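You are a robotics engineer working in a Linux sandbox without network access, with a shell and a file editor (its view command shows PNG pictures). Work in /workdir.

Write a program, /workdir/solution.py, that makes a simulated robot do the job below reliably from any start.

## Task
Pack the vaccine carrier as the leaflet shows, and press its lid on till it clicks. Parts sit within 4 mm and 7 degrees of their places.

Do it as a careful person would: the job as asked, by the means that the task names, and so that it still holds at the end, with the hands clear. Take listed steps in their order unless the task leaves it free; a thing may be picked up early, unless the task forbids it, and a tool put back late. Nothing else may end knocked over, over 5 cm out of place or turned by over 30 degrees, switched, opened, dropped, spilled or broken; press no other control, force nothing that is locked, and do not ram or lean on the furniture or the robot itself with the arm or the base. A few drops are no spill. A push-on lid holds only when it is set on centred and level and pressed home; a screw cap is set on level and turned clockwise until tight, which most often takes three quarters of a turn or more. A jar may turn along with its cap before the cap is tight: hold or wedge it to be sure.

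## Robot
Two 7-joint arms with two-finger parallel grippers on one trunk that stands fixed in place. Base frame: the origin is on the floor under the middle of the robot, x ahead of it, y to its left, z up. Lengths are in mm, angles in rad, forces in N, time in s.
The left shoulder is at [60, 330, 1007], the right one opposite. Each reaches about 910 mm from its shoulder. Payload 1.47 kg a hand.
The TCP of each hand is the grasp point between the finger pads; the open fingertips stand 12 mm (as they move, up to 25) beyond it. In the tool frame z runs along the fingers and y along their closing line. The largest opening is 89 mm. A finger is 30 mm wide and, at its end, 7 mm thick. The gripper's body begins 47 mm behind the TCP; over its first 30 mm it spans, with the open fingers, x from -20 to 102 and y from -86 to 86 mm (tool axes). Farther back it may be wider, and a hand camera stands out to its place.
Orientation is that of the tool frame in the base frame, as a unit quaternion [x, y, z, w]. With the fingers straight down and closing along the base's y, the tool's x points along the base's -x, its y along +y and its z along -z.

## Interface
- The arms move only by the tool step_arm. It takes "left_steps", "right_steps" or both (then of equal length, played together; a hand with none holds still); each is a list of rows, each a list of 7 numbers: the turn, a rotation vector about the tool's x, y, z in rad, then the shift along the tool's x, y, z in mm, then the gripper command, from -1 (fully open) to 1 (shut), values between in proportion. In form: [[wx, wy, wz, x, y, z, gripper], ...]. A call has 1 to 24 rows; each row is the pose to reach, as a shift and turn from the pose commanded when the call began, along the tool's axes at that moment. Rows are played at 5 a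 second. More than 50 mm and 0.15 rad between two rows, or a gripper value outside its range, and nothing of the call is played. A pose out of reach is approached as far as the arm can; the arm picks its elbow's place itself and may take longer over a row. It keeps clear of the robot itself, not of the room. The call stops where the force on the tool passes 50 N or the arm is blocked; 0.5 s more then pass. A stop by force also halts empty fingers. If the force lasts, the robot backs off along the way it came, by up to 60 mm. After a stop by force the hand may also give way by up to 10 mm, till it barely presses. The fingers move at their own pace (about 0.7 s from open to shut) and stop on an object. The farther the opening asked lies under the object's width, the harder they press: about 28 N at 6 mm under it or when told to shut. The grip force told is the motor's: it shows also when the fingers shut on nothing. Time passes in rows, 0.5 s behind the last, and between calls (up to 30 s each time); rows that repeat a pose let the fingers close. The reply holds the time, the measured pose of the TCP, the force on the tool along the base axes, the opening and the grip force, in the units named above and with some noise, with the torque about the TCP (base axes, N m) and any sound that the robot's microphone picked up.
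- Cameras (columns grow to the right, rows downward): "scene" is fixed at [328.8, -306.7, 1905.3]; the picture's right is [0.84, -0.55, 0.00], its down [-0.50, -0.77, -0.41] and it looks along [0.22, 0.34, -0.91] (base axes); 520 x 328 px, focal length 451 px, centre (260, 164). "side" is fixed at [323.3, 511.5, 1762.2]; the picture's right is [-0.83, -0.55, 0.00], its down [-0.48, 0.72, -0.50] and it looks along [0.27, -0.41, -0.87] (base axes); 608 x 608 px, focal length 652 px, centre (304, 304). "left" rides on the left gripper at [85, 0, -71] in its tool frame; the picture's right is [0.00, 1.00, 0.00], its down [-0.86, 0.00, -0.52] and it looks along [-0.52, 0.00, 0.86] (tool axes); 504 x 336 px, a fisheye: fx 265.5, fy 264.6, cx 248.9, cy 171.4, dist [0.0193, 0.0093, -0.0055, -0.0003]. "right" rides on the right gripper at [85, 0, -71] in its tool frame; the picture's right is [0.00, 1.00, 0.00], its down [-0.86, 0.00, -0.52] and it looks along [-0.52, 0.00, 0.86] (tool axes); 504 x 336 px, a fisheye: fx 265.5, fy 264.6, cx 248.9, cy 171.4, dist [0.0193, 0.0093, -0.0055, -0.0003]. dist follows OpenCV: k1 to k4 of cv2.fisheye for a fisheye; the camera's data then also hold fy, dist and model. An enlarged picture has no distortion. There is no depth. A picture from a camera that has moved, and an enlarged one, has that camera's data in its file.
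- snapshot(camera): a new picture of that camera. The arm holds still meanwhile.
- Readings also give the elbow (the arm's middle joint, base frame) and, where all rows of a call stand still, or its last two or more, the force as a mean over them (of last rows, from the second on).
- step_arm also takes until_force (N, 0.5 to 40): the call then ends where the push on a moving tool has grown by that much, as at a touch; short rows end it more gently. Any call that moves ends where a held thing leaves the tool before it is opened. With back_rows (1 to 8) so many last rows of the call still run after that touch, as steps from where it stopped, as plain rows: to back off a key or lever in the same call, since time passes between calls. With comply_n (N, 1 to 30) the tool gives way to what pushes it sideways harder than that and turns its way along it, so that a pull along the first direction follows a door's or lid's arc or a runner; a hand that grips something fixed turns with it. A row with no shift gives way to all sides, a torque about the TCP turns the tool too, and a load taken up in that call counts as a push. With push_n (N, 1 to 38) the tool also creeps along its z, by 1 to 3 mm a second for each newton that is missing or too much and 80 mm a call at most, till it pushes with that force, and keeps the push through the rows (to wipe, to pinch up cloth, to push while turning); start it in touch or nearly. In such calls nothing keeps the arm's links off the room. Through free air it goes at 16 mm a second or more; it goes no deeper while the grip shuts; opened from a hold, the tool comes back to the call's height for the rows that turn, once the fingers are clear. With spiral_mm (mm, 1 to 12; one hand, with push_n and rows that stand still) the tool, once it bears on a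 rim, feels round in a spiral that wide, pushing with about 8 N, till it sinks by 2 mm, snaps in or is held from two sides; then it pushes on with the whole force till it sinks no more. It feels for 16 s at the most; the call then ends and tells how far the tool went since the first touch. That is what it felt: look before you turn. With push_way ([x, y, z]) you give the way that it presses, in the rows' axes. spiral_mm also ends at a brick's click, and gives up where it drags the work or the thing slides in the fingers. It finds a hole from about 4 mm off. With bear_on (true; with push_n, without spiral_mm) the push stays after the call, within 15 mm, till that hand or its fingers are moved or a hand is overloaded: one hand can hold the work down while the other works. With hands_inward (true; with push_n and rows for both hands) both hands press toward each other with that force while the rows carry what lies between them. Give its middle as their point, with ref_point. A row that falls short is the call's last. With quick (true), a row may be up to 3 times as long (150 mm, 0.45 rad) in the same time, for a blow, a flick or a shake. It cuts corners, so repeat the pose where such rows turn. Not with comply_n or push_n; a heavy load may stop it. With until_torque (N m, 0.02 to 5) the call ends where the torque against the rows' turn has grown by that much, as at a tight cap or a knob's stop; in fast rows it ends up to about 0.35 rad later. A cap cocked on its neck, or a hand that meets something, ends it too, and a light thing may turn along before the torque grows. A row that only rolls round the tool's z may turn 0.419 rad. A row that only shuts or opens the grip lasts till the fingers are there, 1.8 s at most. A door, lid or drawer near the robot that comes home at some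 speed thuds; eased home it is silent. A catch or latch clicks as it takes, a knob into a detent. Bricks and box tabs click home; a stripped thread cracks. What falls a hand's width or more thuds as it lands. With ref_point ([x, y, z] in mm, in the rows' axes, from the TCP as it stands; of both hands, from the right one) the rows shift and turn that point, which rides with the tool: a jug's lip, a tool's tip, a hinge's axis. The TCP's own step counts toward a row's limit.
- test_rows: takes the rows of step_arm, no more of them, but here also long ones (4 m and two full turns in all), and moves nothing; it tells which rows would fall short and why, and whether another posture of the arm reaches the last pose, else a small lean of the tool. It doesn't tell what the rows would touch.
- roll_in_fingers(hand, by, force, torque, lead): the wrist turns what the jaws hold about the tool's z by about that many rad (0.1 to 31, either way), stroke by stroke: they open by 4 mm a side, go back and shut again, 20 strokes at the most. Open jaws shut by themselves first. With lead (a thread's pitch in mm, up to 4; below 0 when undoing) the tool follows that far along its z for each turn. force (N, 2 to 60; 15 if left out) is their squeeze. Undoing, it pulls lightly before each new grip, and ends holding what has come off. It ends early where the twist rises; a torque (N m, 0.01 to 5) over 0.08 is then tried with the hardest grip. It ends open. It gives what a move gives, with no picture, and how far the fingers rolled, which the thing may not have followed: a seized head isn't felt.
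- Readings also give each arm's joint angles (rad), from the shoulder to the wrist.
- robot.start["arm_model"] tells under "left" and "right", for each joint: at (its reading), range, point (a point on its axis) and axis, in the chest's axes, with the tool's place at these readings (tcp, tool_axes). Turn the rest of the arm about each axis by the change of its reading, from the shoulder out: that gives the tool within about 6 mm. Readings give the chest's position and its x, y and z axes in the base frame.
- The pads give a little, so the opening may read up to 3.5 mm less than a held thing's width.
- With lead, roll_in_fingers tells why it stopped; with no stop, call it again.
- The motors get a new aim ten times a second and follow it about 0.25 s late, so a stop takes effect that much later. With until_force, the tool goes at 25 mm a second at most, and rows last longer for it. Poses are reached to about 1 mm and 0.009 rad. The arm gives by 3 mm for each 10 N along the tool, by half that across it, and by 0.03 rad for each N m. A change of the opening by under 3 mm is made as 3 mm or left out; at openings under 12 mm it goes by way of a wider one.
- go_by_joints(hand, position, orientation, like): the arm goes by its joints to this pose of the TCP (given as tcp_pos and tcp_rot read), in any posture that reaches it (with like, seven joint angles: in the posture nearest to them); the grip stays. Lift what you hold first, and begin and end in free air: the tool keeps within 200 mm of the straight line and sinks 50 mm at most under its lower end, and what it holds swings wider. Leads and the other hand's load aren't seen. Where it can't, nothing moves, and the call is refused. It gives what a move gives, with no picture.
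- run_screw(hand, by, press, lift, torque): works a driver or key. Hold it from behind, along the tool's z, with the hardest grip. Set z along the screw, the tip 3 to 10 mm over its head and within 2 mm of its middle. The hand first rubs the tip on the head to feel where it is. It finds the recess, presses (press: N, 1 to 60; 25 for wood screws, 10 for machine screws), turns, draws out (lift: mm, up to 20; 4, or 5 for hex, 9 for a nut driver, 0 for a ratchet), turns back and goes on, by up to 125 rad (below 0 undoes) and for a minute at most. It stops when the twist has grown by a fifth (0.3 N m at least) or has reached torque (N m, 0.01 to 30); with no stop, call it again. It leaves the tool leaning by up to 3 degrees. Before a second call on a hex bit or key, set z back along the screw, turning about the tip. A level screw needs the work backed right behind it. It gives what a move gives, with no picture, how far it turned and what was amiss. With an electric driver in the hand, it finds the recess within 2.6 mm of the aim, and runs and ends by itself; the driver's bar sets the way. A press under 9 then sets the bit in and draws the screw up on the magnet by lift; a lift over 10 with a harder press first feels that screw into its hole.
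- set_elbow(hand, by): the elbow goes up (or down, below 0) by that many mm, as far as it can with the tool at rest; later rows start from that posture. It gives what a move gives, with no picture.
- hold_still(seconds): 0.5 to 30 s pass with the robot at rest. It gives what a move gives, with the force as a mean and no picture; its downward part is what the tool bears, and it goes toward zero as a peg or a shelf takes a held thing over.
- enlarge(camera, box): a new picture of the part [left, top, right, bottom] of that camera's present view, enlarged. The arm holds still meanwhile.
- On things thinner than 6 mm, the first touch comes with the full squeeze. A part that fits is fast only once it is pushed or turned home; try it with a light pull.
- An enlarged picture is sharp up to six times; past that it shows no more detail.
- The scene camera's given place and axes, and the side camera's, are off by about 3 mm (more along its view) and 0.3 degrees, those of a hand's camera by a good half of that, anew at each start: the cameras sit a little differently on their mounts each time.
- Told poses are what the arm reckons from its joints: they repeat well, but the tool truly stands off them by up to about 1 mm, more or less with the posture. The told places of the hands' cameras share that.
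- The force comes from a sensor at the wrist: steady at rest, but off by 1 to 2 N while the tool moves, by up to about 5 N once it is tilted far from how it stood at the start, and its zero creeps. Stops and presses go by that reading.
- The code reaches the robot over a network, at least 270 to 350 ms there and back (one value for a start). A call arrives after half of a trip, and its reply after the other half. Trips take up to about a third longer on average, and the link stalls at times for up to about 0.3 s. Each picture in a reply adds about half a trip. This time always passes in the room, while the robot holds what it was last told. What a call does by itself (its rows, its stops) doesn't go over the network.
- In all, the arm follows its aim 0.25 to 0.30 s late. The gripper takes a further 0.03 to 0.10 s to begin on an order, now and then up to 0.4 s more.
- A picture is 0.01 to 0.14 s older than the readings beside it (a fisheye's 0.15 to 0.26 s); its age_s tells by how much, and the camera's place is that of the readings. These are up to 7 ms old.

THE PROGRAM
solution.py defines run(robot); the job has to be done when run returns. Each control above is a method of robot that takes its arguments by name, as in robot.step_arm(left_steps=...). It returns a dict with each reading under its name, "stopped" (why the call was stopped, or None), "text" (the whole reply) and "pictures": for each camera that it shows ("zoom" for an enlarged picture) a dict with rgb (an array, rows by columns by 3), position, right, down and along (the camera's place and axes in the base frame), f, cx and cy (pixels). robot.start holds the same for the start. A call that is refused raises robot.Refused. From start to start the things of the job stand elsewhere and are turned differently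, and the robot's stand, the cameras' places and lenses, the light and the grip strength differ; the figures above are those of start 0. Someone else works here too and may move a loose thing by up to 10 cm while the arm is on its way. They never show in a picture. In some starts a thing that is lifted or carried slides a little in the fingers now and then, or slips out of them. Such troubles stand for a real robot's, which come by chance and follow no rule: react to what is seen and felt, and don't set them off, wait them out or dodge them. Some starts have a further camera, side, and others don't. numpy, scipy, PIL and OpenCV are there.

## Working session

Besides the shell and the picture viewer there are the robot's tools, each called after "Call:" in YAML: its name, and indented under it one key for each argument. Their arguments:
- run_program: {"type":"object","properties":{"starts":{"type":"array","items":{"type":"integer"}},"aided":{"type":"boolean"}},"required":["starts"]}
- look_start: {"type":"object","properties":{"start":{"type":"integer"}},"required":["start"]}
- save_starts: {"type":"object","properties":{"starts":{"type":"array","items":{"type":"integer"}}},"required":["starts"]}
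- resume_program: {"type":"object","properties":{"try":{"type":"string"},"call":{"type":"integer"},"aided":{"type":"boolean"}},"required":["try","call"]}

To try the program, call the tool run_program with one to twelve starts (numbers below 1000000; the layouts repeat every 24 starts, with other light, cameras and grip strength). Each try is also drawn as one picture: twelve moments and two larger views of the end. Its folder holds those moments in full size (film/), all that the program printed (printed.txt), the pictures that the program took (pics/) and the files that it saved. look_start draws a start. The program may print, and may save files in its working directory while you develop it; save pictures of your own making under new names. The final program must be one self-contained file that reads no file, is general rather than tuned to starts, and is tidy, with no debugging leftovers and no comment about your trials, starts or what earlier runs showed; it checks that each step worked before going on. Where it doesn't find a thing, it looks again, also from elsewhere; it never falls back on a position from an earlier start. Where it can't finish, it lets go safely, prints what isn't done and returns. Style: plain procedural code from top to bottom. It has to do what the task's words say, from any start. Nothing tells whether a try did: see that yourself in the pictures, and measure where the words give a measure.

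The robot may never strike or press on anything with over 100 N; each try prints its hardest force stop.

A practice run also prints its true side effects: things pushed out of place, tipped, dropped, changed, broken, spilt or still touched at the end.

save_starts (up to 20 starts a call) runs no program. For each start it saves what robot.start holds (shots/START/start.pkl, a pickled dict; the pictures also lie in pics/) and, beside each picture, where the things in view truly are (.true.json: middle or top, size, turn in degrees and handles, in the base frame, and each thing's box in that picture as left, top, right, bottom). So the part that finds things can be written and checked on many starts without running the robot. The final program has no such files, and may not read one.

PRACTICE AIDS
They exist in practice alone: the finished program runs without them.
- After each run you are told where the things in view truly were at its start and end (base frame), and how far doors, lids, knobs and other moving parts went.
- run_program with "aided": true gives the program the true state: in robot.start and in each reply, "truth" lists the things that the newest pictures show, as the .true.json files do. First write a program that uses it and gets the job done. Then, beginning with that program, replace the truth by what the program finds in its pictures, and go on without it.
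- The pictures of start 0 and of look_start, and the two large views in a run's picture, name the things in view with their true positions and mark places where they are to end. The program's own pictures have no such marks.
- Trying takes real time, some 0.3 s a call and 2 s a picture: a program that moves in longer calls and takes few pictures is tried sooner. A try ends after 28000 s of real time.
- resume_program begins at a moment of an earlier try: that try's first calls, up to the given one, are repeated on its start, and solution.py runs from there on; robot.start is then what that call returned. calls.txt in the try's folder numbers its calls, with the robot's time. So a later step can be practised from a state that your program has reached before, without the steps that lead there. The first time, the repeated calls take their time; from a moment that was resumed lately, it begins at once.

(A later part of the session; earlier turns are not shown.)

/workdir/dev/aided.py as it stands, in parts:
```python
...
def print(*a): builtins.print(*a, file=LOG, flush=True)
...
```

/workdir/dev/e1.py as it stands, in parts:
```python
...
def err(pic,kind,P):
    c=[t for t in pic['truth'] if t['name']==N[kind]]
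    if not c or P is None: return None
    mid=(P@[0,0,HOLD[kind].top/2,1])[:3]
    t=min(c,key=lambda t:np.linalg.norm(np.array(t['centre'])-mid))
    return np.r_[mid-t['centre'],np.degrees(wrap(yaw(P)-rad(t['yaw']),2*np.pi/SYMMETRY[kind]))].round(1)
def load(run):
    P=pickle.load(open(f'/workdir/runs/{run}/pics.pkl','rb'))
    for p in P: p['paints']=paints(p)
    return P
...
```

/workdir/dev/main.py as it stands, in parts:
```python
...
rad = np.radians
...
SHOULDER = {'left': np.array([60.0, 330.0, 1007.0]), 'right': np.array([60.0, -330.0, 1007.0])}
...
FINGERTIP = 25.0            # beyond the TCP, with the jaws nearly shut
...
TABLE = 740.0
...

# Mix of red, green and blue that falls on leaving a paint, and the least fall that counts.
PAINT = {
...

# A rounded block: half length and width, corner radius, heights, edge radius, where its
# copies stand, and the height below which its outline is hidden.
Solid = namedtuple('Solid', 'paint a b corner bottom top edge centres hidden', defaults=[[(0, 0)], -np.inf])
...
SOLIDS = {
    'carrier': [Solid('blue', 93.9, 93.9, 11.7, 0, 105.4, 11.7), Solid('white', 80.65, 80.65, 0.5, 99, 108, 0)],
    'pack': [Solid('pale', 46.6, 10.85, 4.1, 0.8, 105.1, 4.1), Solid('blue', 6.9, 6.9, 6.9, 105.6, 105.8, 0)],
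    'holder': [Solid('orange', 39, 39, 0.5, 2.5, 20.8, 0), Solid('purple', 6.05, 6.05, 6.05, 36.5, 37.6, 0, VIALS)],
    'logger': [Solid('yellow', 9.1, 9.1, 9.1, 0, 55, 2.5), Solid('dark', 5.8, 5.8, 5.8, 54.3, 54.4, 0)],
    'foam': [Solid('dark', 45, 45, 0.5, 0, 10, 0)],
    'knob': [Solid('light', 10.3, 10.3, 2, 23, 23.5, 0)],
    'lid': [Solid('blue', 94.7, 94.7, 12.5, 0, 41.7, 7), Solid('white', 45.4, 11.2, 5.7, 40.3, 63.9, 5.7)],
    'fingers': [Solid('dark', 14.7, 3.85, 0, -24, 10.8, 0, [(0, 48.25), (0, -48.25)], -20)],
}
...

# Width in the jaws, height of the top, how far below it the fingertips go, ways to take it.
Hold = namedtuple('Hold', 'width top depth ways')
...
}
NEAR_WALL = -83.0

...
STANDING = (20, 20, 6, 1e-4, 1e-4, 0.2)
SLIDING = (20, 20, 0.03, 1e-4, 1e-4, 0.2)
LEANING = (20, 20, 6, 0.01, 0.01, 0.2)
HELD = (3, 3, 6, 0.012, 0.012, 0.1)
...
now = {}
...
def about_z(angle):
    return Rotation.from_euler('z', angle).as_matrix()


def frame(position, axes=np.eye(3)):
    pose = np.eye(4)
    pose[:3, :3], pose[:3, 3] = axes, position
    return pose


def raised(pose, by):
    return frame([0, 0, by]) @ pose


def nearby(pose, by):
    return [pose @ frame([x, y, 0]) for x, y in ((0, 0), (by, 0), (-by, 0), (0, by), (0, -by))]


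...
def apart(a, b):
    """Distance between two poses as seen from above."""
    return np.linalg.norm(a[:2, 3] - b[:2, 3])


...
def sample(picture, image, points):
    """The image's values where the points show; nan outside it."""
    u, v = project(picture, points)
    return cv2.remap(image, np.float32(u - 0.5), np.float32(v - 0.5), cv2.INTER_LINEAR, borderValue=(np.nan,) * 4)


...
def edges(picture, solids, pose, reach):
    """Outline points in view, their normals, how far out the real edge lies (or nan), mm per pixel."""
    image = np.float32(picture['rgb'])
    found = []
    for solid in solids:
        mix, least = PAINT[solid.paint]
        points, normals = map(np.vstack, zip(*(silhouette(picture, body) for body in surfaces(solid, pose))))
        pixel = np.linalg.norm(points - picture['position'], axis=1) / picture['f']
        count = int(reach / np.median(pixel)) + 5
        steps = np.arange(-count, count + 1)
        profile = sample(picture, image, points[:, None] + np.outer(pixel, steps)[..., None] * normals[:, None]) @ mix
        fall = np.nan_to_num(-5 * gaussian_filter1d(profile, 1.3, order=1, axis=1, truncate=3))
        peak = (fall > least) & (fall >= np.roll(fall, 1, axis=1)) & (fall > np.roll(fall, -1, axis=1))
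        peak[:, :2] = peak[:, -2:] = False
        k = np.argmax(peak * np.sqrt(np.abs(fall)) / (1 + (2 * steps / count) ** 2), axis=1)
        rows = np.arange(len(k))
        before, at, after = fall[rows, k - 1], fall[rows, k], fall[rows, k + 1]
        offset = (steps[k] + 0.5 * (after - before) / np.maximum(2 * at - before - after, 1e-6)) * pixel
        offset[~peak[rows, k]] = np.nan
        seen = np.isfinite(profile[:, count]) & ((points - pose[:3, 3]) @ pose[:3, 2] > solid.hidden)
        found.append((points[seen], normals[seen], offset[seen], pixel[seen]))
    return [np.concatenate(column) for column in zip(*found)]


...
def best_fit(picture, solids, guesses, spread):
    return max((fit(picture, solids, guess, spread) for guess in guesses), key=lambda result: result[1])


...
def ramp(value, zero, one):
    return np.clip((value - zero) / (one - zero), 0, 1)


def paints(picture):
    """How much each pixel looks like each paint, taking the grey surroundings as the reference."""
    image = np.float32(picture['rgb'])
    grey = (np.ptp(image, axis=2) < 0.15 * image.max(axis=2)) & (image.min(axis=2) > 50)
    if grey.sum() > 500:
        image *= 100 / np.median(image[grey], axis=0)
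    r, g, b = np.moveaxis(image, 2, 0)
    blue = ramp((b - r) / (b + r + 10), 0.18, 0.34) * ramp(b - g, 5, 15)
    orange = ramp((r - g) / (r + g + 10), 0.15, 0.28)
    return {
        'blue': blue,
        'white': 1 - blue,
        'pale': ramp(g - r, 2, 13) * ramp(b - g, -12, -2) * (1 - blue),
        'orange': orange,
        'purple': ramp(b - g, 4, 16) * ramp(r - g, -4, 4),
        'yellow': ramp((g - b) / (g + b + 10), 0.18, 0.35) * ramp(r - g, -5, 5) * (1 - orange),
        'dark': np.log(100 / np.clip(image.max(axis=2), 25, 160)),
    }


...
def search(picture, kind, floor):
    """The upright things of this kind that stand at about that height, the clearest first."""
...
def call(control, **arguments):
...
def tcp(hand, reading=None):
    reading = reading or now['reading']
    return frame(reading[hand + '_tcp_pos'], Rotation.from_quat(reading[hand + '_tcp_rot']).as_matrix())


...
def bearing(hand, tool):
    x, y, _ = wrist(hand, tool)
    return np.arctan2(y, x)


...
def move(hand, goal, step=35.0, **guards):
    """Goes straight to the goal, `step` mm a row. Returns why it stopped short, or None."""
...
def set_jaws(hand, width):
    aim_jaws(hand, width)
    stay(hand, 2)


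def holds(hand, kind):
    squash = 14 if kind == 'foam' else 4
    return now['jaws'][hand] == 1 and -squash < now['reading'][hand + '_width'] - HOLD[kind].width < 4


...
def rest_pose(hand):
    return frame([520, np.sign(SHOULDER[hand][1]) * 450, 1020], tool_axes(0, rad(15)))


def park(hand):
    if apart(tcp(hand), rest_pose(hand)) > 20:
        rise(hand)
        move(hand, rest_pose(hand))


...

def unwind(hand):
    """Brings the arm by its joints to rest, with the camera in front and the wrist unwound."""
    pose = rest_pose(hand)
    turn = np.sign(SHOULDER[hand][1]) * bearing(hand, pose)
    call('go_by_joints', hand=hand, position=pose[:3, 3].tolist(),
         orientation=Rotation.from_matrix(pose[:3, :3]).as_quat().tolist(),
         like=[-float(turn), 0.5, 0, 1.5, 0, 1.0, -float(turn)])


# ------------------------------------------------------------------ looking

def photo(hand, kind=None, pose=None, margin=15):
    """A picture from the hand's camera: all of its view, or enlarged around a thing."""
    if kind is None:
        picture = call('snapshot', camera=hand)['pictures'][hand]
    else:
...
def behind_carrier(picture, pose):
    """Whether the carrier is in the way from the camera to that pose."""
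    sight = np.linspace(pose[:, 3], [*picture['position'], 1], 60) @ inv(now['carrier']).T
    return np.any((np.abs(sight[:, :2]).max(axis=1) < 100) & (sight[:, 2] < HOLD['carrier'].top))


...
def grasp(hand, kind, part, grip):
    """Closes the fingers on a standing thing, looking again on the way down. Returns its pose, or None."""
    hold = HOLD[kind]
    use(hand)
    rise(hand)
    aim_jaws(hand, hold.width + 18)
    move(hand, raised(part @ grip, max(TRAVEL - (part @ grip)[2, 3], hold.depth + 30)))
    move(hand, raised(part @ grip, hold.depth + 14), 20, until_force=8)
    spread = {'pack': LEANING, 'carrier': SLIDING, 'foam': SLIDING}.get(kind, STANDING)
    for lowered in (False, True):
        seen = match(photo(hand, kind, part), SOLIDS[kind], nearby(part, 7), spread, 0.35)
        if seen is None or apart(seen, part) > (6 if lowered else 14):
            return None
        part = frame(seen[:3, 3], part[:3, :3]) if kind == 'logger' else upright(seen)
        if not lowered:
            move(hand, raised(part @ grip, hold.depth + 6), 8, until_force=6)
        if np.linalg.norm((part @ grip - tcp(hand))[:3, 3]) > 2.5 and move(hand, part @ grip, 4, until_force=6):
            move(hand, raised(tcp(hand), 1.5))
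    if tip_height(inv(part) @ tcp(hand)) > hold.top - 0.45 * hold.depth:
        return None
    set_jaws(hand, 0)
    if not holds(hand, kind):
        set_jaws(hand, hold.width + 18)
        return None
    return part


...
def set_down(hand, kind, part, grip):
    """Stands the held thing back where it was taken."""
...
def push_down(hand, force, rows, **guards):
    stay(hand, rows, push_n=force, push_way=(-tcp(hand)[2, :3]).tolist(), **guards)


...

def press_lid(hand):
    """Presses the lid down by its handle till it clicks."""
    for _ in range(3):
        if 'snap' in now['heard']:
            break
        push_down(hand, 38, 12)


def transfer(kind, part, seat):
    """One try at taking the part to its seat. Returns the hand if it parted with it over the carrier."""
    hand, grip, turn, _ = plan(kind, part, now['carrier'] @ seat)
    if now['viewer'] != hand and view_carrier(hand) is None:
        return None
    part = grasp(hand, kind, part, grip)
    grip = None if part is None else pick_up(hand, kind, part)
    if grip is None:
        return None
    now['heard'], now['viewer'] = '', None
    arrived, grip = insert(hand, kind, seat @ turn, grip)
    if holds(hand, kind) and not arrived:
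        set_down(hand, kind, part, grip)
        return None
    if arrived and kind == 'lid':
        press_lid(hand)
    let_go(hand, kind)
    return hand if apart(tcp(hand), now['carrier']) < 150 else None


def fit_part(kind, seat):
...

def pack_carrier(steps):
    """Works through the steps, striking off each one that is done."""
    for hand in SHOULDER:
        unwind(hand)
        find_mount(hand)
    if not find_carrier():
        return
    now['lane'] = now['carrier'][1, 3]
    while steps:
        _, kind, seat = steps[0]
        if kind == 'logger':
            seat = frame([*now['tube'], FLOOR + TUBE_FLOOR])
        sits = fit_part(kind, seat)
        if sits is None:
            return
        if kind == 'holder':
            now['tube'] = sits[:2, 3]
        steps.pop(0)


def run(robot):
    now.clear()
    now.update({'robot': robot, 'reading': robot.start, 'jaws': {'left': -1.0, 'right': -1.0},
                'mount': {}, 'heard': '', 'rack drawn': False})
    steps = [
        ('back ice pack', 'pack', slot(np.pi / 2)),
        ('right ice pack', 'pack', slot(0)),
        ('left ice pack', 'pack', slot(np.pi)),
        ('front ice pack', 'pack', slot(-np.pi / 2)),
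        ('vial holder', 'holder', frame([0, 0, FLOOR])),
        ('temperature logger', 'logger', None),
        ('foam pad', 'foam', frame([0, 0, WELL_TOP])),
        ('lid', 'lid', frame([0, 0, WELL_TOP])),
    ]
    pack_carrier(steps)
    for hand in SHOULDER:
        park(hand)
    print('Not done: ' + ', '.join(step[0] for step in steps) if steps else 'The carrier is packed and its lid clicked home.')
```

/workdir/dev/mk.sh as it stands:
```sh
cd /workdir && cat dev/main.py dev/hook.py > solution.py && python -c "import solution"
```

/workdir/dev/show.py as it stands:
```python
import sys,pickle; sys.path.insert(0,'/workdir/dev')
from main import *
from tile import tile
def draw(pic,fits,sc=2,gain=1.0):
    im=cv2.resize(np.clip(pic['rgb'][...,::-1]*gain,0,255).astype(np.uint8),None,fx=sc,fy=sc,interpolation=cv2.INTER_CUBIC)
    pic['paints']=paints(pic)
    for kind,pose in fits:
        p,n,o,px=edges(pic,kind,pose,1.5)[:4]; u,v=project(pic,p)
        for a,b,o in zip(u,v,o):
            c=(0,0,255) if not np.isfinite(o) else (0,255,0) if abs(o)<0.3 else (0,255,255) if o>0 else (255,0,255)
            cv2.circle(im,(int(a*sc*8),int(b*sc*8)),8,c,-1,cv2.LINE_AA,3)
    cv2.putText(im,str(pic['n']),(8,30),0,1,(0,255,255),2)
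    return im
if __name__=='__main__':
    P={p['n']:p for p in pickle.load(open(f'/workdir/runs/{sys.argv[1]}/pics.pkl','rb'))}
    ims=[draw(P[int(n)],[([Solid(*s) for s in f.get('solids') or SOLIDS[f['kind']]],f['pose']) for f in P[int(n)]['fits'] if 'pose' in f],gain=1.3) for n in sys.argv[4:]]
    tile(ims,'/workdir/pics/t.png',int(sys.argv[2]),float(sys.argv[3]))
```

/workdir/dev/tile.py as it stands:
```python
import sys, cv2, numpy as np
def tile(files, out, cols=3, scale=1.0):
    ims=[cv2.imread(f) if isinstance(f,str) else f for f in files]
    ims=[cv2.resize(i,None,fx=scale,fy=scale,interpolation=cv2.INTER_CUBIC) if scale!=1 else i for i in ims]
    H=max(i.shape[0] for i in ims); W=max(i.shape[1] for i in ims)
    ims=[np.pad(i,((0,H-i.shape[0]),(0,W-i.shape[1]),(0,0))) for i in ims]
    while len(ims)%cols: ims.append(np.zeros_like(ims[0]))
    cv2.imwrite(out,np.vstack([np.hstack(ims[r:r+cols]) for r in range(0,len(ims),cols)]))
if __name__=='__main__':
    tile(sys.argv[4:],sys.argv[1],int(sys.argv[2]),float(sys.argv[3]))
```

```bash
cd /workdir/dev && python - <<'EOF'
import re
s=open('main.py').read()
old=s[s.index("# Mix of red, green and blue"):s.index("# A rounded block")]
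new='''# A value of red, green and blue that falls on leaving a paint, and the least fall that counts.
PAINT = {
    'blue': (lambda r, g, b: b - r, 18),
    'white': (lambda r, g, b: r - b, 25),
    'pale': (lambda r, g, b: 0.7 * g + 0.3 * b - r, 7),
    'orange': (lambda r, g, b: r - (g + b) / 2, 18),
    'purple': (lambda r, g, b: b - g, 10),
    'yellow': (lambda r, g, b: g - b, 14),
    'black': (lambda r, g, b: -(r + g + b) / 3, 14),
    'grey': (lambda r, g, b: -100 * np.log(r + g + b + 30), 20),
    'light': (lambda r, g, b: (r + g + b) / 3, 3),
}

'''
s=s.replace(old,new)
s=s.replace("Solid('dark', 5.8","Solid('black', 5.8").replace("Solid('dark', 14.7","Solid('black', 14.7").replace("Solid('dark', 45, 45,","Solid('grey', 45.5, 45.5,")
s=s.replace("        mix, least = PAINT[solid.paint]","        shade, least = PAINT[solid.paint]")
s=s.replace("""        profile = sample(picture, image, points[:, None] + np.outer(pixel, steps)[..., None] * normals[:, None]) @ mix
""","""        across = points[:, None] + np.outer(pixel, steps)[..., None] * normals[:, None]
        profile = shade(*np.moveaxis(sample(picture, image, across), 2, 0))
""")
s=s.replace("""    orange = ramp((r - g) / (r + g + 10), 0.15, 0.28)
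""","""    orange = ramp((r - g) / (r + g + 10), 0.15, 0.28)
    dark = np.log(100 / np.clip(image.max(axis=2), 25, 160))
""").replace("""        'dark': np.log(100 / np.clip(image.max(axis=2), 25, 160)),
""","""        'black': dark,
        'grey': dark,
""")
s=s.replace("SLIDING = (20, 20, 0.03,","LYING = (20, 20, 1, 1e-4, 1e-4, 0.2)\nSLIDING = (20, 20, 0.03,")
s=s.replace("'carrier': SLIDING, 'foam': SLIDING}","'carrier': SLIDING, 'foam': LYING}")
open('main.py','w').write(s)
EOF
cat > e11.py <<'EOF'
import sys,glob,collections
from e1 import *
rng=np.random.default_rng(0)
R=collections.defaultdict(list); G=collections.defaultdict(list)
for d in sorted(glob.glob('/workdir/runs/013_*')):
    for p in pickle.load(open(d+'/pics.pkl','rb')):
        for f in p['fits']:
            if f['who']!='grasp': continue
            k=f['kind']
            if k=='pack' and rng.random()>0.25: continue
            spread={'pack': LEANING, 'carrier': SLIDING, 'foam': LYING}.get(k, STANDING)
            P,q=best_fit(p,SOLIDS[k],f['guesses'],spread); e=err(p,k,P)
            if e is None or abs(e[:2]).max()>4: print('odd',d,p['n'],k,q,e); continue
            G[k].append(q)
            for _ in range(3):
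                a=rng.uniform(0,7); r=rng.uniform(18,50)
                g=frame([r*np.cos(a),r*np.sin(a),0])@P
                W,q=best_fit(p,SOLIDS[k],nearby(g,7),spread); e=err(p,k,W)
                if abs(e[:2]).max()>4 and apart(W,g)<14: R[k].append(q)
                else: R[k].append(0)
for k in G: print(k,'true',np.sort(G[k])[:6].round(2),'false n',len(R[k]),np.sort(R[k])[::-1][:14].round(2))
EOF
time python e11.py
```

```text
odd /workdir/runs/013_start34 213 foam 0.4115384615384615 [  0.5 -35.4  -0.2   0.5]
odd /workdir/runs/013_start34 217 foam 0.37857142857142856 [  0.7 -25.8  -0.7   0.5]
carrier true [0.5  0.51 0.54 0.55 0.56 0.57] false n 72 [0.29 0.27 0.27 0.26 0.25 0.25 0.21 0.09 0.   0.   0.   0.   0.   0.  ]
pack true [0.7  0.73 0.74 0.76 0.81 0.82] false n 99 [0.54 0.47 0.46 0.44 0.4  0.39 0.31 0.25 0.22 0.2  0.18 0.16 0.15 0.15]
holder true [0.47 0.51 0.56 0.57 0.59 0.59] false n 72 [0.47 0.46 0.43 0.38 0.38 0.38 0.37 0.36 0.34 0.33 0.33 0.32 0.32 0.31]
logger true [0.41 0.49 0.54 0.55 0.6  0.61] false n 72 [0.23 0.18 0.16 0.16 0.15 0.13 0.12 0.12 0.12 0.12 0.12 0.11 0.11 0.11]
foam true [0.64 0.64 0.65 0.66 0.66 0.68] false n 102 [0.63 0.47 0.4  0.4  0.4  0.39 0.39 0.39 0.39 0.38 0.38 0.38 0.37 0.37]
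lid true [0.79 0.8  0.81 0.83 0.84 0.84] false n 72 [0.48 0.38 0.3  0.28 0.28 0.27 0.27 0.27 0.27 0.27 0.27 0.27 0.27 0.27]
real	0m48.189s
user	0m48.147s
sys	0m0.211s
```

```bash
cd /workdir && for d in runs/013_*; do echo "$d: $(grep -A12 '> insert .* lid' $d/log.txt | grep -E 'STOP|< insert|HEARD|< inspect' | sed -E 's/stopped in row ([0-9]+) \((left|right) hand\): the force on the tool changed by as much as was asked; the c?/row \1/; s/ +/ /g' | cut -c1-110 | tr '\n' '|')"; done; grep -h "MOVED" runs/01[0-3]_*/log.txt | grep -vE "MOVED (ice pack|temperature logger) " | cut -c1-100; tail -12 runs/013_start33/calls.txt | cut -c1-250
```

```text
runs/013_start24: [259 t=486] STOP row 7 [([588.5, 55.8, 910.5], [-0.2, 0.0, -1.5])]|[259 t=486] < insert True rel [0.1, 0.5, 2.7] yaw -0.3 tilt 0.3|[260 t=489] HEARD snap|[265 t=499] < inspect True rel [1.6, 2.2, 0.9] yaw -0.2 tilt 0.1|
runs/013_start25: [267 t=488] STOP row 7 [([591.8, -4.5, 911.8], [0.6, 0.7, -0.4])]|[267 t=488] < insert True rel [-0.2, -0.5, 2.9] yaw -0.1 tilt 0.2|[268 t=492] HEARD snap|[273 t=502] < inspect True rel [-0.0, -0.9, 0.9] yaw -0.0 tilt 0.0|
runs/013_start26: [252 t=441] STOP row 7 [([590.9, -6.3, 912.5], [1.1, 0.5, -1.8])]|[252 t=441] < insert True rel [0.8, -0.4, 2.2] yaw -0.1 tilt 0.3|[253 t=445] HEARD snap|[258 t=454] < inspect True rel [0.7, 1.2, 0.4] yaw -0.4 tilt 0.3|
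runs/013_start27: [266 t=461] STOP row 7 [([592.9, -149.7, 913.1], [0.2, 0.1, -2.2])]|[266 t=461] < insert True rel [0.4, -0.5, 3.1] yaw -0.2 tilt 0.4|[267 t=465] HEARD snap|[272 t=474] < inspect True rel [3.0, 1.9, 0.6] yaw -0.2 tilt 0.1|
runs/013_start28: [301 t=542] STOP row 7 [([591.0, 90.0, 908.7], [0.3, -0.5, -1.3])]|[301 t=542] < insert True rel [0.1, -0.4, 3.1] yaw -0.2 tilt 0.1|[302 t=545] HEARD snap|[307 t=556] < inspect True rel [0.6, 1.1, 0.6] yaw -0.3 tilt 0.2|
runs/013_start29: [296 t=526] STOP row 8 [([591.5, 29.4, 909.1], [0.4, 0.3, -0.7])]|[296 t=526] < insert True rel [0.0, -0.7, 2.8] yaw -0.2 tilt 0.1|[297 t=529] HEARD snap|[302 t=538] < inspect True rel [0.6, 1.1, 0.2] yaw -0.3 tilt 0.2|
runs/013_start30: [277 t=506] STOP row 7 [([590.5, 81.5, 909.6], [-0.5, -0.2, -1.2])]|[277 t=506] < insert True rel [-0.3, 0.1, 2.5] yaw 0.1 tilt 0.2|[278 t=510] HEARD snap|[283 t=519] < inspect True rel [1.5, 2.0, 0.3] yaw 0.0 tilt 0.1|
runs/013_start31: [264 t=474] STOP row 7 [([589.9, -116.2, 911.2], [1.0, 0.4, -0.4])]|[264 t=474] < insert True rel [0.3, -0.4, 2.3] yaw 0.2 tilt 0.4|[265 t=477] HEARD snap|[270 t=488] < inspect True rel [1.8, 0.1, 0.5] yaw 0.1 tilt 0.4|
runs/013_start32: [273 t=501] STOP row 7 [([590.4, 85.2, 910.6], [0.4, 0.2, -2.1])]|[273 t=501] < insert True rel [-0.2, -0.5, 2.1] yaw -0.0 tilt 0.3|[274 t=505] HEARD snap|[279 t=515] < inspect True rel [1.5, 2.3, 0.3] yaw 0.0 tilt 0.2|
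runs/013_start33: [282 t=518] STOP row 7 [([591.2, -62.3, 908.5], [-0.1, 1.1, -1.7])]|[282 t=518] < insert True rel [0.2, 0.2, 2.3] yaw 0.4 tilt 0.0|[283 t=522] HEARD snap|[288 t=532] < inspect True rel [1.0, 1.4, 0.5] yaw 0.3 tilt 0.2|
runs/013_start34: [270 t=484] STOP row 7 [([591.0, 91.8, 909.9], [0.3, -0.1, -1.7])]|[270 t=484] < insert True rel [-0.4, 0.0, 2.6] yaw 0.1 tilt 0.4|[271 t=487] HEARD snap|[276 t=497] < inspect True rel [1.5, 2.4, 0.9] yaw -0.0 tilt 0.1|
runs/013_start4: [308 t=569] STOP row 7 [([591.9, 88.0, 910.3], [-0.4, -0.2, -0.9])]|[308 t=569] < insert True rel [-0.4, -0.1, 1.9] yaw -0.4 tilt 0.2|[309 t=572] HEARD snap|[314 t=582] < inspect True rel [1.1, 3.5, 0.7] yaw -0.4 tilt 0.0|
[146 t=279]     MOVED vial holder 30 to [595.0, 429.0, 774.0] -92.0 0
[264 t=457]   MOVED foam pad 29 to [587.0, 58.0, 853.0] -90.0 15
[269 t=464]   MOVED foam pad 51 to [589.0, -9.0, 852.0] -89.0 0
[159 t=284]     MOVED vial holder 30 to [578.0, 189.0, 774.0] -85.0 0
[262 t=449]   MOVED foam pad 47 to [589.0, -155.0, 852.0] -89.0 0
[8 t=23]     MOVED vaccine carrier 95 to [568.0, -140.0, 794.0] -98.0 0
[240 t=458]   MOVED foam pad 44 to [585.0, -139.0, 852.0] -90.0 0
[155 t=297]     MOVED vial holder 30 to [593.0, 360.0, 774.0] -88.0 0
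[200 t=371]     MOVED vial holder 30 to [586.0, 397.0, 774.0] -88.0 0
[176 t=349]   MOVED vial holder 4 to [594.0, 87.0, 790.0] -90.0 0
[153 t=302]     MOVED vial holder 30 to [589.0, 424.0, 774.0] -91.0 0
[257 t=480]     MOVED carrier lid 72 to [684.0, 336.0, 776.0] -91.0 0
[212 t=390]     MOVED foam pad 30 to [594.0, 296.0, 756.0] -89.0 0
[253 t=477]     MOVED foam pad 6 to [607.0, 268.0, 756.0] -87.0 0
278 511.9 s step_arm
279 512.2 s enlarge
280 513.7 s step_arm
281 515.9 s step_arm
282 518.3 s step_arm
283 521.6 s step_arm
284 524.4 s step_arm
285 526.0 s step_arm
286 527.3 s step_arm
287 531.8 s step_arm
288 532.1 s enlarge
289 536.2 s step_arm
```

```bash
cd /workdir && grep -l "853.0\] -90.0 15" runs/*/log.txt; f=$(grep -l "853.0\] -90.0 15" runs/*/log.txt); grep -B14 -A14 "853.0\] -90.0 15" $f | cut -c1-200; grep -h "ttilt [1-9]" runs/013_*/log.txt | grep -E "inspect" | cut -c1-200 | head -20
```

```text
runs/010_start0/log.txt
[248 t=441]     match sight_carrier carrier q 0.65  [590.9, 56.5, 738.0] yaw -89.9 tilt 0.0 ERR [0.9, 0.5, -2.0] yaw 0.1 ttilt 0
[250 t=443]     match in_hand foam q 0.52  [589.2, 58.1, 857.3] yaw 89.9 tilt 0.1 ERR [13.2, 15.2, -11.7] yaw -0.1 ttilt 1
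[250 t=443]     in_hand change [1.8, 1.3, -24.0] yaw 0.3 tilt 0.1 depth 0.0 w 13.2 gf 27.4
[251 t=443]     match sight_carrier carrier q 0.62  [590.6, 56.4, 737.7] yaw -89.9 tilt 0.0 ERR [0.6, 0.4, -2.3] yaw 0.1 ttilt 0
[253 t=445]     match in_hand foam q 0.51  [589.8, 53.5, 860.8] yaw 90.0 tilt 0.2 ERR [11.8, 12.6, -20.2] yaw 0.0 ttilt 1
[253 t=445]     in_hand change [-2.0, 1.1, -9.4] yaw 0.1 tilt 0.0 depth -9.4 w 13.2 gf 28.2
[254 t=445]     match sight_carrier carrier q 0.68  [590.8, 56.5, 738.4] yaw -89.9 tilt 0.0 ERR [0.8, 0.5, -1.6] yaw 0.1 ttilt 0
[256 t=447]     match in_hand foam q 0.57  [590.2, 54.8, 863.7] yaw 90.2 tilt 0.1 ERR [12.3, 10.8, -27.3] yaw -0.8 ttilt 1
[256 t=447]     in_hand change [-2.6, 0.1, -6.1] yaw -0.3 tilt 0.1 depth -15.5 w 13.2 gf 28.2
[257 t=447]     match sight_carrier carrier q 0.76  [590.8, 56.4, 738.3] yaw -89.9 tilt 0.0 ERR [0.8, 0.4, -1.7] yaw 0.1 ttilt 0
[259 t=449]     match in_hand foam q 0.56  [590.1, 55.1, 864.0] yaw 90.2 tilt 0.4 ERR [11.1, 10.1, -33.0] yaw -0.8 ttilt 1
[259 t=449]     in_hand change [-1.1, 0.8, -6.7] yaw -0.0 tilt 0.0 depth -22.2 w 13.2 gf 28.1
[260 t=449]     match sight_carrier carrier q 0.77  [590.9, 56.5, 738.1] yaw -89.8 tilt 0.0 ERR [0.9, 0.5, -1.9] yaw 0.2 ttilt 0
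[263 t=456]   < insert True rel [0.3, -0.8, -4.3] yaw -0.1 tilt 0.1
[264 t=457]   MOVED foam pad 29 to [587.0, 58.0, 853.0] -90.0 15
[266 t=460]   > inspect left foam
[268 t=462]     match sight_carrier carrier q 0.96  [589.9, 56.4, 739.5] yaw -89.9 tilt 0.0 ERR [-0.1, 0.4, -0.5] yaw 0.1 ttilt 0
[268 t=462]     match inspect foam q 0.68  [589.7, 56.0, 872.7] yaw -89.8 tilt 0.1 ERR [2.7, -3.0, 31.7] yaw 0.2 ttilt 15
[268 t=462]   < inspect False rel [0.4, -0.2, 33.2] yaw 0.1 tilt 0.1
[268 t=462]   plan foam left lean 0 slack 95.0 head [0.0, 0.0]
[268 t=462]   > grasp left foam
[272 t=468]     match grasp foam q 0.44  [593.6, 56.5, 864.1] yaw -93.5 tilt 0.0 ERR [6.6, -2.5, 23.1] yaw -3.5 ttilt 15
[275 t=472]     match grasp foam q 0.60  [594.8, 55.1, 860.3] yaw -89.8 tilt 0.0 ERR [7.8, -3.9, 19.3] yaw 0.2 ttilt 15
[277 t=476]   < grasp None
[281 t=482]   search foam 1 [589.3, -45.9, 744.8] yaw 0.5 tilt 0.0 ERR [2.3, -104.9, -96.2] yaw 0.5 ttilt 15;
[281 t=482]   plan foam left lean 0 slack 72.2 head [1.0, 0.0]
[281 t=482]   > grasp left foam
[283 t=492]     STOP stopped in row 6 (left hand): the force on the tool changed by as much as was asked; the c [([589.3, -46.2, 880.2], [-0.7, 0.2, 1.4])]
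[284 t=492]     match grasp foam q 0.25 FAIL [586.3, -51.4, 744.8] yaw 0.1 tilt 0.0 ERR [-0.7, -110.4, -96.2] yaw 0.1 ttilt 15
```

```bash
cd /workdir/dev && cat > e12.py <<'EOF'
import sys,glob,collections
from e1 import *
from show import draw
from tile import tile
rng=np.random.default_rng(0)
ims=[]
for d in sorted(glob.glob('/workdir/runs/01[23]_*')):
    for p in pickle.load(open(d+'/pics.pkl','rb')):
        for f in p['fits']:
            if f['who']!='inspect': continue
            k=f['kind']
            if k=='knob':
                P,q=best_fit(p,SOLIDS[k],f['guesses'],SLIDING)
                W=[best_fit(p,SOLIDS[k],nearby(frame([20*np.cos(a),20*np.sin(a),0])@P,4),SLIDING)[1] for a in (0.8,2.4,4,5.5)]
                F,qf=best_fit(p,SOLIDS['foam'],f['guesses'],SLIDING)
                print(d[-11:],'knob %.2f'%q,err(p,'foam',P),'false',np.round(W,2),'pad %.2f'%qf,err(p,'foam',F))
                if q<0.85: ims.append(draw(p,[(SOLIDS['knob'],P)],gain=2))
            if k=='logger':
                g=f['guesses'][0].copy(); g[2,3]+=58
                print('      no foam: %.2f'%best_fit(p,SOLIDS['knob'],nearby(g,6),SLIDING)[1])
tile(ims,'/workdir/pics/t.png',3,0.4)
EOF
time python e12.py
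```

```text
      no foam: 0.32
/012_start0 knob 0.74 [-0.1  0.2 -0.6 -0.4] false [0.22 0.17 0.3  0.33] pad 0.36 [ 1.2  0.2 -0.6  0.5]
      no foam: 0.34
012_start10 knob 0.72 [-0.5 -0.  -1.1 -0.6] false [0.33 0.37 0.5  0.28] pad 0.48 [-1.1 -2.2 -1.1  0.6]
      no foam: 0.30
012_start11 knob 1.00 [ 0.6  0.  -0.3  0.2] false [0.33 0.26 0.28 0.33] pad 0.45 [ 1.2 -0.8 -0.3 -0.8]
      no foam: 0.47
/012_start2 knob 0.98 [ 0.4 -0.4 -0.5 -0.2] false [0.39 0.51 0.47 0.6 ] pad 0.49 [ 2.6  0.9 -0.5 -0.6]
      no foam: 0.36
      no foam: 0.34
/012_start5 knob 0.96 [-0.6  0.4 -1.5  0.2] false [0.3  0.21 0.34 0.28] pad 0.43 [-4.6 -0.5 -1.5  0.2]
      no foam: 0.52
/012_start6 knob 0.93 [-0.7 -0.7 -0.3 -0.6] false [0.61 0.54 0.5  0.54] pad 0.48 [-0.3 -6.6 -0.3 -0.2]
      no foam: 0.35
/012_start8 knob 0.87 [-0.6 -0.3 -1.2 -0.2] false [0.35 0.37 0.28 0.28] pad 0.46 [-0.4 -0.6 -1.2  0.2]
      no foam: 0.50
/012_start9 knob 0.83 [-0.6  0.5 -0.9 -0.6] false [0.54 0.5  0.63 0.5 ] pad 0.44 [-0.3 -1.5 -0.9 -0.3]
      no foam: 0.35
013_start24 knob 0.98 [ 0.3  0.5 -0.7 -0. ] false [0.32 0.26 0.34 0.3 ] pad 0.45 [-1.9  2.7 -0.7 -0.5]
      no foam: 0.32
013_start25 knob 0.94 [-0.1  0.8  0.2  0.1] false [0.2  0.28 0.35 0.3 ] pad 0.46 [-1.9  3.5  0.2  0.3]
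      no foam: 0.31
013_start26 knob 0.57 [-0.4  0.7 -1.3  0.3] false [0.23 0.26 0.28 0.28] pad 0.47 [-2.4  3.2 -1.3  0.1]
      no foam: 0.40
013_start27 knob 0.96 [-0.8 -0.8 -0.9  0.6] false [0.55 0.55 0.64 0.49] pad 0.48 [ 1.1  0.  -0.9  0.3]
      no foam: 0.50
013_start28 knob 0.78 [-1.2  0.8 -1.3 -0.9] false [0.48 0.63 0.57 0.5 ] pad 0.47 [-0.   3.  -1.3 -0.9]
      no foam: 0.36
013_start29 knob 0.98 [-0.9  0.8 -1.9  0.6] false [0.23 0.3  0.3  0.21] pad 0.35 [-2.1  2.8 -1.9  0.4]
      no foam: 0.46
013_start30 knob 0.81 [-0.6  0.8 -1.  -0.2] false [0.44 0.49 0.47 0.4 ] pad 0.39 [-0.8 -0.5 -1.  -1.5]
      no foam: 0.36
013_start31 knob 0.91 [-0.6 -0.6 -0.6 -0.2] false [0.6  0.47 0.47 0.47] pad 0.50 [ 1.3 -1.3 -0.6  0.5]
      no foam: 0.51
013_start32 knob 0.96 [-1.2 -0.5 -1.  -0.1] false [0.53 0.53 0.49 0.51] pad 0.37 [ 0.3  0.3 -1.   0.1]
      no foam: 0.34
013_start33 knob 0.89 [-0.1 -0.5 -0.4  0.2] false [0.3  0.35 0.33 0.24] pad 0.31 [-0.4  0.6 -0.4 -0.5]
      no foam: 0.50
013_start34 knob 0.75 [ 0.3 -0.4 -0.3  0.2] false [0.46 0.52 0.56 0.5 ] pad 0.49 [ 1.6  1.1 -0.3 -0.8]
      no foam: 0.28
/013_start4 knob 0.91 [ 0.   0.5 -0.4 -0.3] false [0.23 0.23 0.26 0.28] pad 0.40 [ 0.5  3.2 -0.4  0. ]
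real	0m6.231s
user	0m5.803s
sys	0m0.532s
```

View /workdir/pics/t.png

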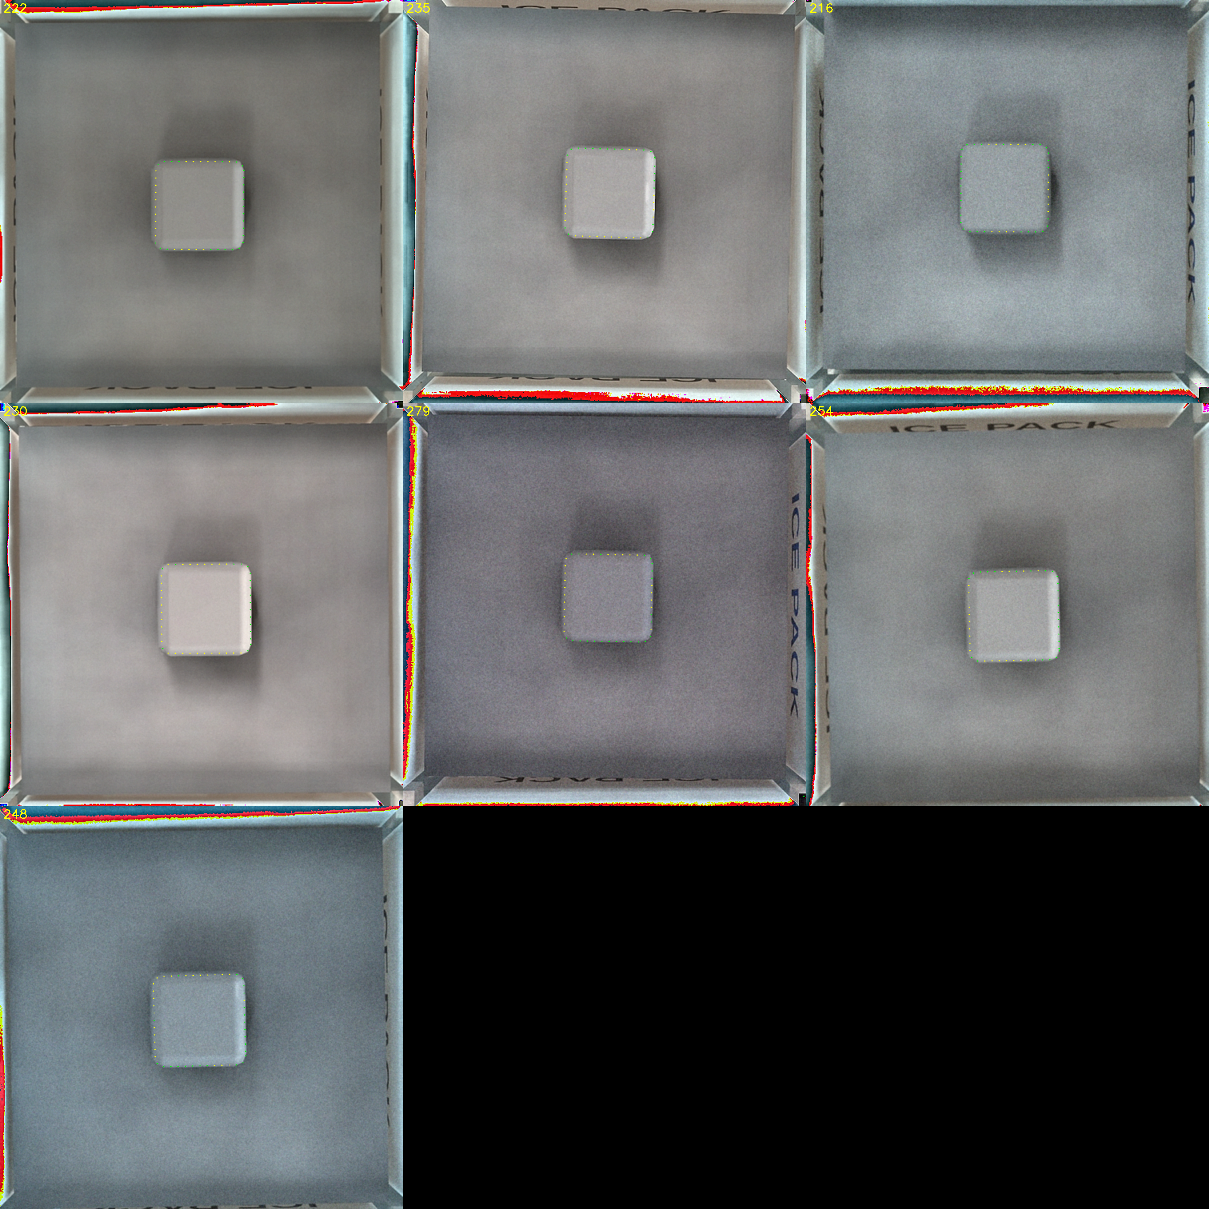

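```bash
cd /workdir/dev && cat > e13.py <<'EOF'
import sys,glob,collections
from e1 import *
K=[];L=[]
for d in sorted(glob.glob('/workdir/runs/01[23]_*')):
    for p in pickle.load(open(d+'/pics.pkl','rb')):
        for f in p['fits']:
            if f['who']=='inspect' and f['kind']=='knob': K.append((p,f))
            if f['who']=='inspect' and f['kind']=='logger': L.append((p,f))
print(K[0][0]['rgb'].shape,K[0][0]['f'])
def bl(p,s): return dict(p,rgb=cv2.GaussianBlur(np.float32(p['rgb']),(0,0),s)) if s else p
for blur in (0,1.5,2.5):
  for size in (10.3,10.6,10.9):
    for least in (3,4.5):
        PAINT['light']=(PAINT['light'][0],least); S=[Solid('light',size,size,2,23,23.5,0)]
        Q=[];W=[];N_=[];E=[]
        for p,f in K:
            pb=bl(p,blur); P,q=best_fit(pb,S,f['guesses'],SLIDING); Q.append(q); E.append(err(p,'foam',P))
            W+=[best_fit(pb,S,nearby(frame([20*np.cos(a),20*np.sin(a),0])@P,4),SLIDING)[1] for a in (0.8,4)]
        for p,f in L:
            g=f['guesses'][0].copy(); g[2,3]+=58; N_.append(best_fit(bl(p,blur),S,nearby(g,6),SLIDING)[1])
        print(blur,size,least,'true',np.sort(Q)[:4].round(2),'shifted %.2f'%max(W),'none %.2f'%max(N_),abs(np.array(E)).max(0),flush=True)
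EOF
time python e13.py
```

```text
(504, 504, 3) 1124.9
0 10.3 3 true [0.57 0.72 0.74 0.75] shifted 0.64 none 0.52 [1.2 0.8 1.9 0.9]
0 10.3 4.5 true [0.57 0.72 0.74 0.75] shifted 0.43 none 0.50 [1.2 0.9 1.9 0.6]
0 10.6 3 true [0.79 0.79 0.85 0.85] shifted 0.56 none 0.50 [1.1 1.  1.9 1. ]
0 10.6 4.5 true [0.79 0.79 0.85 0.85] shifted 0.43 none 0.46 [1.1 1.  1.9 1. ]
0 10.9 3 true [0.46 0.48 0.49 0.56] shifted 0.61 none 0.55 [1.3 1.1 1.9 2.3]
0 10.9 4.5 true [0.45 0.48 0.48 0.56] shifted 0.51 none 0.48 [0.9 1.2 1.9 2.3]
1.5 10.3 3 true [0.6  0.77 0.79 0.83] shifted 0.37 none 0.36 [1.2 0.8 1.9 0.8]
1.5 10.3 4.5 true [0.6  0.77 0.79 0.83] shifted 0.30 none 0.34 [1.2 0.8 1.9 0.8]
1.5 10.6 3 true [0.75 0.75 0.77 0.81] shifted 0.38 none 0.41 [1.2 1.  1.9 0.8]
1.5 10.6 4.5 true [0.75 0.75 0.77 0.81] shifted 0.27 none 0.35 [1.2 1.  1.9 0.8]
1.5 10.9 3 true [0.4  0.43 0.46 0.46] shifted 0.40 none 0.38 [1.3 1.1 1.9 2.2]
1.5 10.9 4.5 true [0.4  0.43 0.46 0.46] shifted 0.27 none 0.32 [1.3 1.1 1.9 2.2]
2.5 10.3 3 true [0.79 0.79 0.85 0.85] shifted 0.30 none 0.36 [1.2 0.8 1.9 0.9]
2.5 10.3 4.5 true [0.79 0.79 0.85 0.85] shifted 0.28 none 0.34 [1.2 0.8 1.9 0.9]
2.5 10.6 3 true [0.69 0.71 0.73 0.73] shifted 0.32 none 0.37 [1.2 1.  1.9 0.7]
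2.5 10.6 4.5 true [0.69 0.71 0.73 0.73] shifted 0.29 none 0.31 [1.2 1.  1.9 0.8]
2.5 10.9 3 true [0.4  0.4  0.41 0.41] shifted 0.32 none 0.32 [1.4 1.3 1.9 1.4]
2.5 10.9 4.5 true [0.4  0.41 0.41 0.42] shifted 0.37 none 0.26 [1.4 1.3 1.9 1.4]
real	0m34.868s
user	0m34.867s
sys	0m0.197s
```

```bash
cd /workdir/dev && python - <<'EOF'
s=open('main.py').read()
def rep(a,b,n=1):
    global s
    assert s.count(a)==n,(a,s.count(a))
    s=s.replace(a,b)
rep("'light': (lambda r, g, b: (r + g + b) / 3, 3),","'light': (lambda r, g, b: (r + g + b) / 3, 4.5),")
rep("Solid('light', 10.3, 10.3,","Solid('light', 10.5, 10.5,")
rep(s[s.index("# Width in the jaws, height"):s.index("NEAR_WALL =")],'''# Width in the jaws, height of the top, how far below it the fingertips go, ways to take it,
# and the least share of its outline that shows between the open fingers.
Hold = namedtuple('Hold', 'width top depth ways shows')
HOLD = {
    'carrier': Hold(22, 108, 24, 2, 0.35),
    'pack': Hold(22, 104, 42, 2, 0.5),
    'holder': Hold(28.4, 60, 19, 8, 0.38),
    'logger': Hold(18.7, 55, 34, 24, 0.28),
    'foam': Hold(22, 24, 12.5, 2, 0.5),
    'lid': Hold(22, 64, 21, 2, 0.55),
}
''')
rep("nearby(part, 7), spread, 0.35)","nearby(part, 7), spread, hold.shows)")
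rep(s[s.index("def unwind"):s.index("# ------------------------------------------------------------------ looking")],'''def unwind(hand):
    """Brings the arm by its joints to rest, with the camera in front and the wrist unwound."""
    pose = rest_pose(hand)
    turn = float(np.sign(SHOULDER[hand][1]) * bearing(hand, pose))
    for _ in range(3):
        try:
            call('go_by_joints', hand=hand, position=pose[:3, 3].tolist(), like=[-turn, 0.5, 0, 1.5, 0, 1.0, -turn],
                 orientation=Rotation.from_matrix(pose[:3, :3]).as_quat().tolist())
            return
        except now['robot'].Refused:
            move(hand, frame((tcp(hand) + pose)[:3, 3] / 2, tcp(hand)[:3, :3]))
    move(hand, pose)


''')
rep(s[s.index("def press_lid"):s.index("def transfer")],'''def press_lid(hand):
    """Presses the lid down by its handle, harder if need be. Returns whether it clicked."""
    for harder in (False, False, True, True):
        if 'snap' in now['heard']:
            break
        if harder:
            move(hand, raised(tcp(hand), -18), 1.5, until_force=40)
            move(hand, raised(tcp(hand), 12), 4)
        else:
            push_down(hand, 38, 12)
    return 'snap' in now['heard']


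''')
rep('''    if holds(hand, kind) and not arrived:
        set_down(hand, kind, part, grip)
        return None
    if arrived and kind == 'lid':
        press_lid(hand)
''','''    if arrived and kind == 'lid':
        arrived = press_lid(hand)
    if holds(hand, kind) and not arrived:
        set_down(hand, kind, part, grip)
        return None
''')
rep('''def run(robot):''','''def clear_hands():
    """Sets down what a hand still holds and takes both hands away."""
    for hand in SHOULDER:
        if now['jaws'][hand] == 1:
            move(hand, raised(tcp(hand), TABLE + FINGERTIP - tcp(hand)[2, 3]), 4, until_force=5)
            set_jaws(hand, now['reading'][hand + '_width'] + 9)
        park(hand)


def run(robot):''')
rep('''    pack_carrier(steps)
    for hand in SHOULDER:
        park(hand)
''','''    for stage in (lambda: pack_carrier(steps), clear_hands):
        try:
            stage()
        except robot.Refused as refusal:
            print('The robot refused a call:', refusal)
''')
open('main.py','w').write(s)
EOF
sh mk.sh; grep -n "LYING\|SLIDING" main.py
```

```text
90:LYING = (20, 20, 1, 1e-4, 1e-4, 0.2)
91:SLIDING = (20, 20, 0.03, 1e-4, 1e-4, 0.2)
317:        pose, share = best_fit(picture, solids, nearby(guess, 7), SLIDING if kind == 'foam' else STANDING)
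539:    carrier = match(photo(hand), SOLIDS['carrier'], [now['carrier']], SLIDING, 0.3)
553:            part = match(photo(hand, top, goal, 30), SOLIDS[top], nearby(goal, 6), SLIDING, 0.55)
618:    spread = {'pack': LEANING, 'carrier': SLIDING, 'foam': LYING}.get(kind, STANDING)
```

```bash
cd /workdir/dev && cat > e14.py <<'EOF'
import sys,glob,collections
from e1 import *
C=pickle.load(open('foam.pkl','rb'))
for d,p,f in C:
    if f['who']=='search':
        r=search(p,'foam',f['floor'])
        c=[t for t in p['truth'] if t['name']=='vaccine carrier']
        if c:
            now['carrier']=frame(np.array(c[0]['centre'])-[0,0,54],about_z(rad(c[0]['yaw'])))
            r=[P for P in r if not behind_carrier(p,P)]
        t=[t for t in p['truth'] if t['name']=='foam pad']
        print(d,p['n'],'inview' if t else '-',[None if (e:=err(p,'foam',P)) is None else e.tolist() for P in r])
E=[]
for d,p,f in C:
    if f['who']=='in_hand':
        S=[SOLIDS['foam'][0]._replace(b=f['solids'][0][2]*45.5/45)]
        P,q=best_fit(p,S,f['guesses'],HELD); E.append([*err(p,'foam',P),q])
print(np.array(E).round(2))
EOF
time python e14.py
```

```text
012_start0 199 inview [[0.3, 1.4, -0.0, -0.1]]
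012_start10 195 inview []
012_start10 197 inview [[-0.0, 1.6, -0.0, -0.1]]
012_start10 212 inview [[-0.7, 1.0, -0.0, -0.5]]
012_start11 192 inview [[1.7, -0.6, -0.0, -0.7]]
012_start2 193 inview [[0.5, 1.3, -0.0, 0.1]]
012_start5 209 inview [[1.2, -0.1, -0.0, 0.5]]
012_start6 212 inview []
012_start6 214 inview []
012_start6 216 inview [[-1.3, -2.2, -0.0, -0.2]]
012_start6 226 inview []
012_start6 228 inview []
012_start6 230 inview [[-9.9, -2.0, -0.0, 0.4]]
012_start8 226 inview []
012_start8 228 inview [[2.4, -0.3, -0.0, 0.1]]
012_start9 193 inview [[0.0, 0.5, -0.0, -0.1]]
013_start24 211 inview [[-0.3, -0.1, -0.0, -0.3]]
013_start25 220 inview [[0.3, 2.1, 0.4, -0.1]]
013_start26 205 inview [[-1.4, 1.3, -0.6, 0.5]]
013_start27 214 inview [[0.7, -0.7, -1.0, -0.0]]
013_start28 242 inview [[-1.5, 1.5, -0.6, -0.1]]
013_start28 252 inview []
013_start28 254 inview [[-1.4, 1.4, -0.6, 0.2]]
013_start29 249 inview [[-0.4, 1.2, -1.2, -0.3]]
013_start30 225 inview []
013_start30 227 inview []
013_start30 229 inview [[0.6, 0.6, -0.6, 0.6]]
013_start31 207 inview [[-2.4, -1.3, 0.3, -0.6]]
013_start31 209 inview [[-2.4, -0.9, 0.3, -0.3]]
013_start32 225 inview [[0.1, -0.7, -0.3, 0.2]]
013_start33 205 inview [[0.1, 1.3, 0.1, -0.1]]
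013_start33 215 inview [[-0.2, 1.6, 0.1, -0.3]]
013_start33 225 inview [[-0.2, 1.4, 0.1, -0.1]]
013_start33 235 inview [[0.0, 1.6, 0.1, 0.0]]
013_start34 206 inview []
013_start34 208 inview []
013_start34 210 inview [[0.7, 0.5, 0.3, -0.3]]
013_start34 223 inview [[-3.7, 1.6, 0.3, 0.1]]
013_start4 238 inview []
013_start4 240 inview []
013_start4 242 inview [[0.6, 1.0, 0.0, 0.2]]
013_start4 257 inview []
013_start4 259 inview []
013_start4 261 inview [[0.1, 1.2, 0.0, 0.4]]
[[  0.2    2.4   -2.6   -0.2    0.72]
 [ -2.1   -0.2   -4.1   -0.4    0.67]
 [ -2.2    0.4   -4.6   -0.6    0.71]
 [ -2.9    0.3   -4.7   -0.2    0.72]
 [ -1.5    0.5   -5.    -0.7    0.73]
 [ -1.9   -0.3   -2.9    0.     0.72]
 [ -2.8   -1.1   -4.    -0.6    0.73]
 [ -3.1   -0.6   -5.5   -0.1    0.72]
 [ -0.6    2.9   -3.9   -0.5    0.74]
 [ -0.4    0.2   -0.1   -0.     0.76]
 [ -1.2    0.    -0.    -0.1    0.72]
 [ -0.9    1.     0.6   -0.2    0.76]
 [ -0.4    1.5    0.5   -0.2    0.72]
 [ -1.1    1.6   -1.6    0.2    0.74]
 [ -1.2    1.3   -1.8    0.2    0.69]
 [ -1.    -0.5   -0.8   -0.2    0.76]
 [ -0.8   -0.6    0.3   -0.3    0.72]
 [ -2.2    0.8   -1.7   -0.     0.81]
 [ -2.1    0.1   -2.3   -0.     0.77]
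 [ -1.8    0.5   -1.9    0.4    0.76]
 [ -2.1    0.2   -1.6    0.5    0.72]
 [ -0.6    0.3   -0.7   -0.1    0.73]
 [ -0.9    0.5   -0.6    0.3    0.64]
 [ -1.8   -0.2   -1.8   -0.1    0.78]
 [ -2.    -0.    -2.3   -0.1    0.72]
 [ -2.8   -0.5   -3.    -0.     0.7 ]
 [ -1.2   -0.4   -0.5   -0.3    0.68]
 [ -0.7    0.8   -0.    -0.2    0.75]
 [ -0.4    0.7    1.1   -0.6    0.71]
 [ -1.6    0.4   -2.     0.3    0.72]
 [ -1.    -0.4   -1.6    0.4    0.69]
 [ -4.9   -0.4  -10.8    0.3    0.73]
 [ -1.5    0.5   -1.6   -0.2    0.78]
 [ -1.7   -0.3   -1.6    0.4    0.64]]
real	0m16.098s
user	0m16.130s
sys	0m0.172s
```

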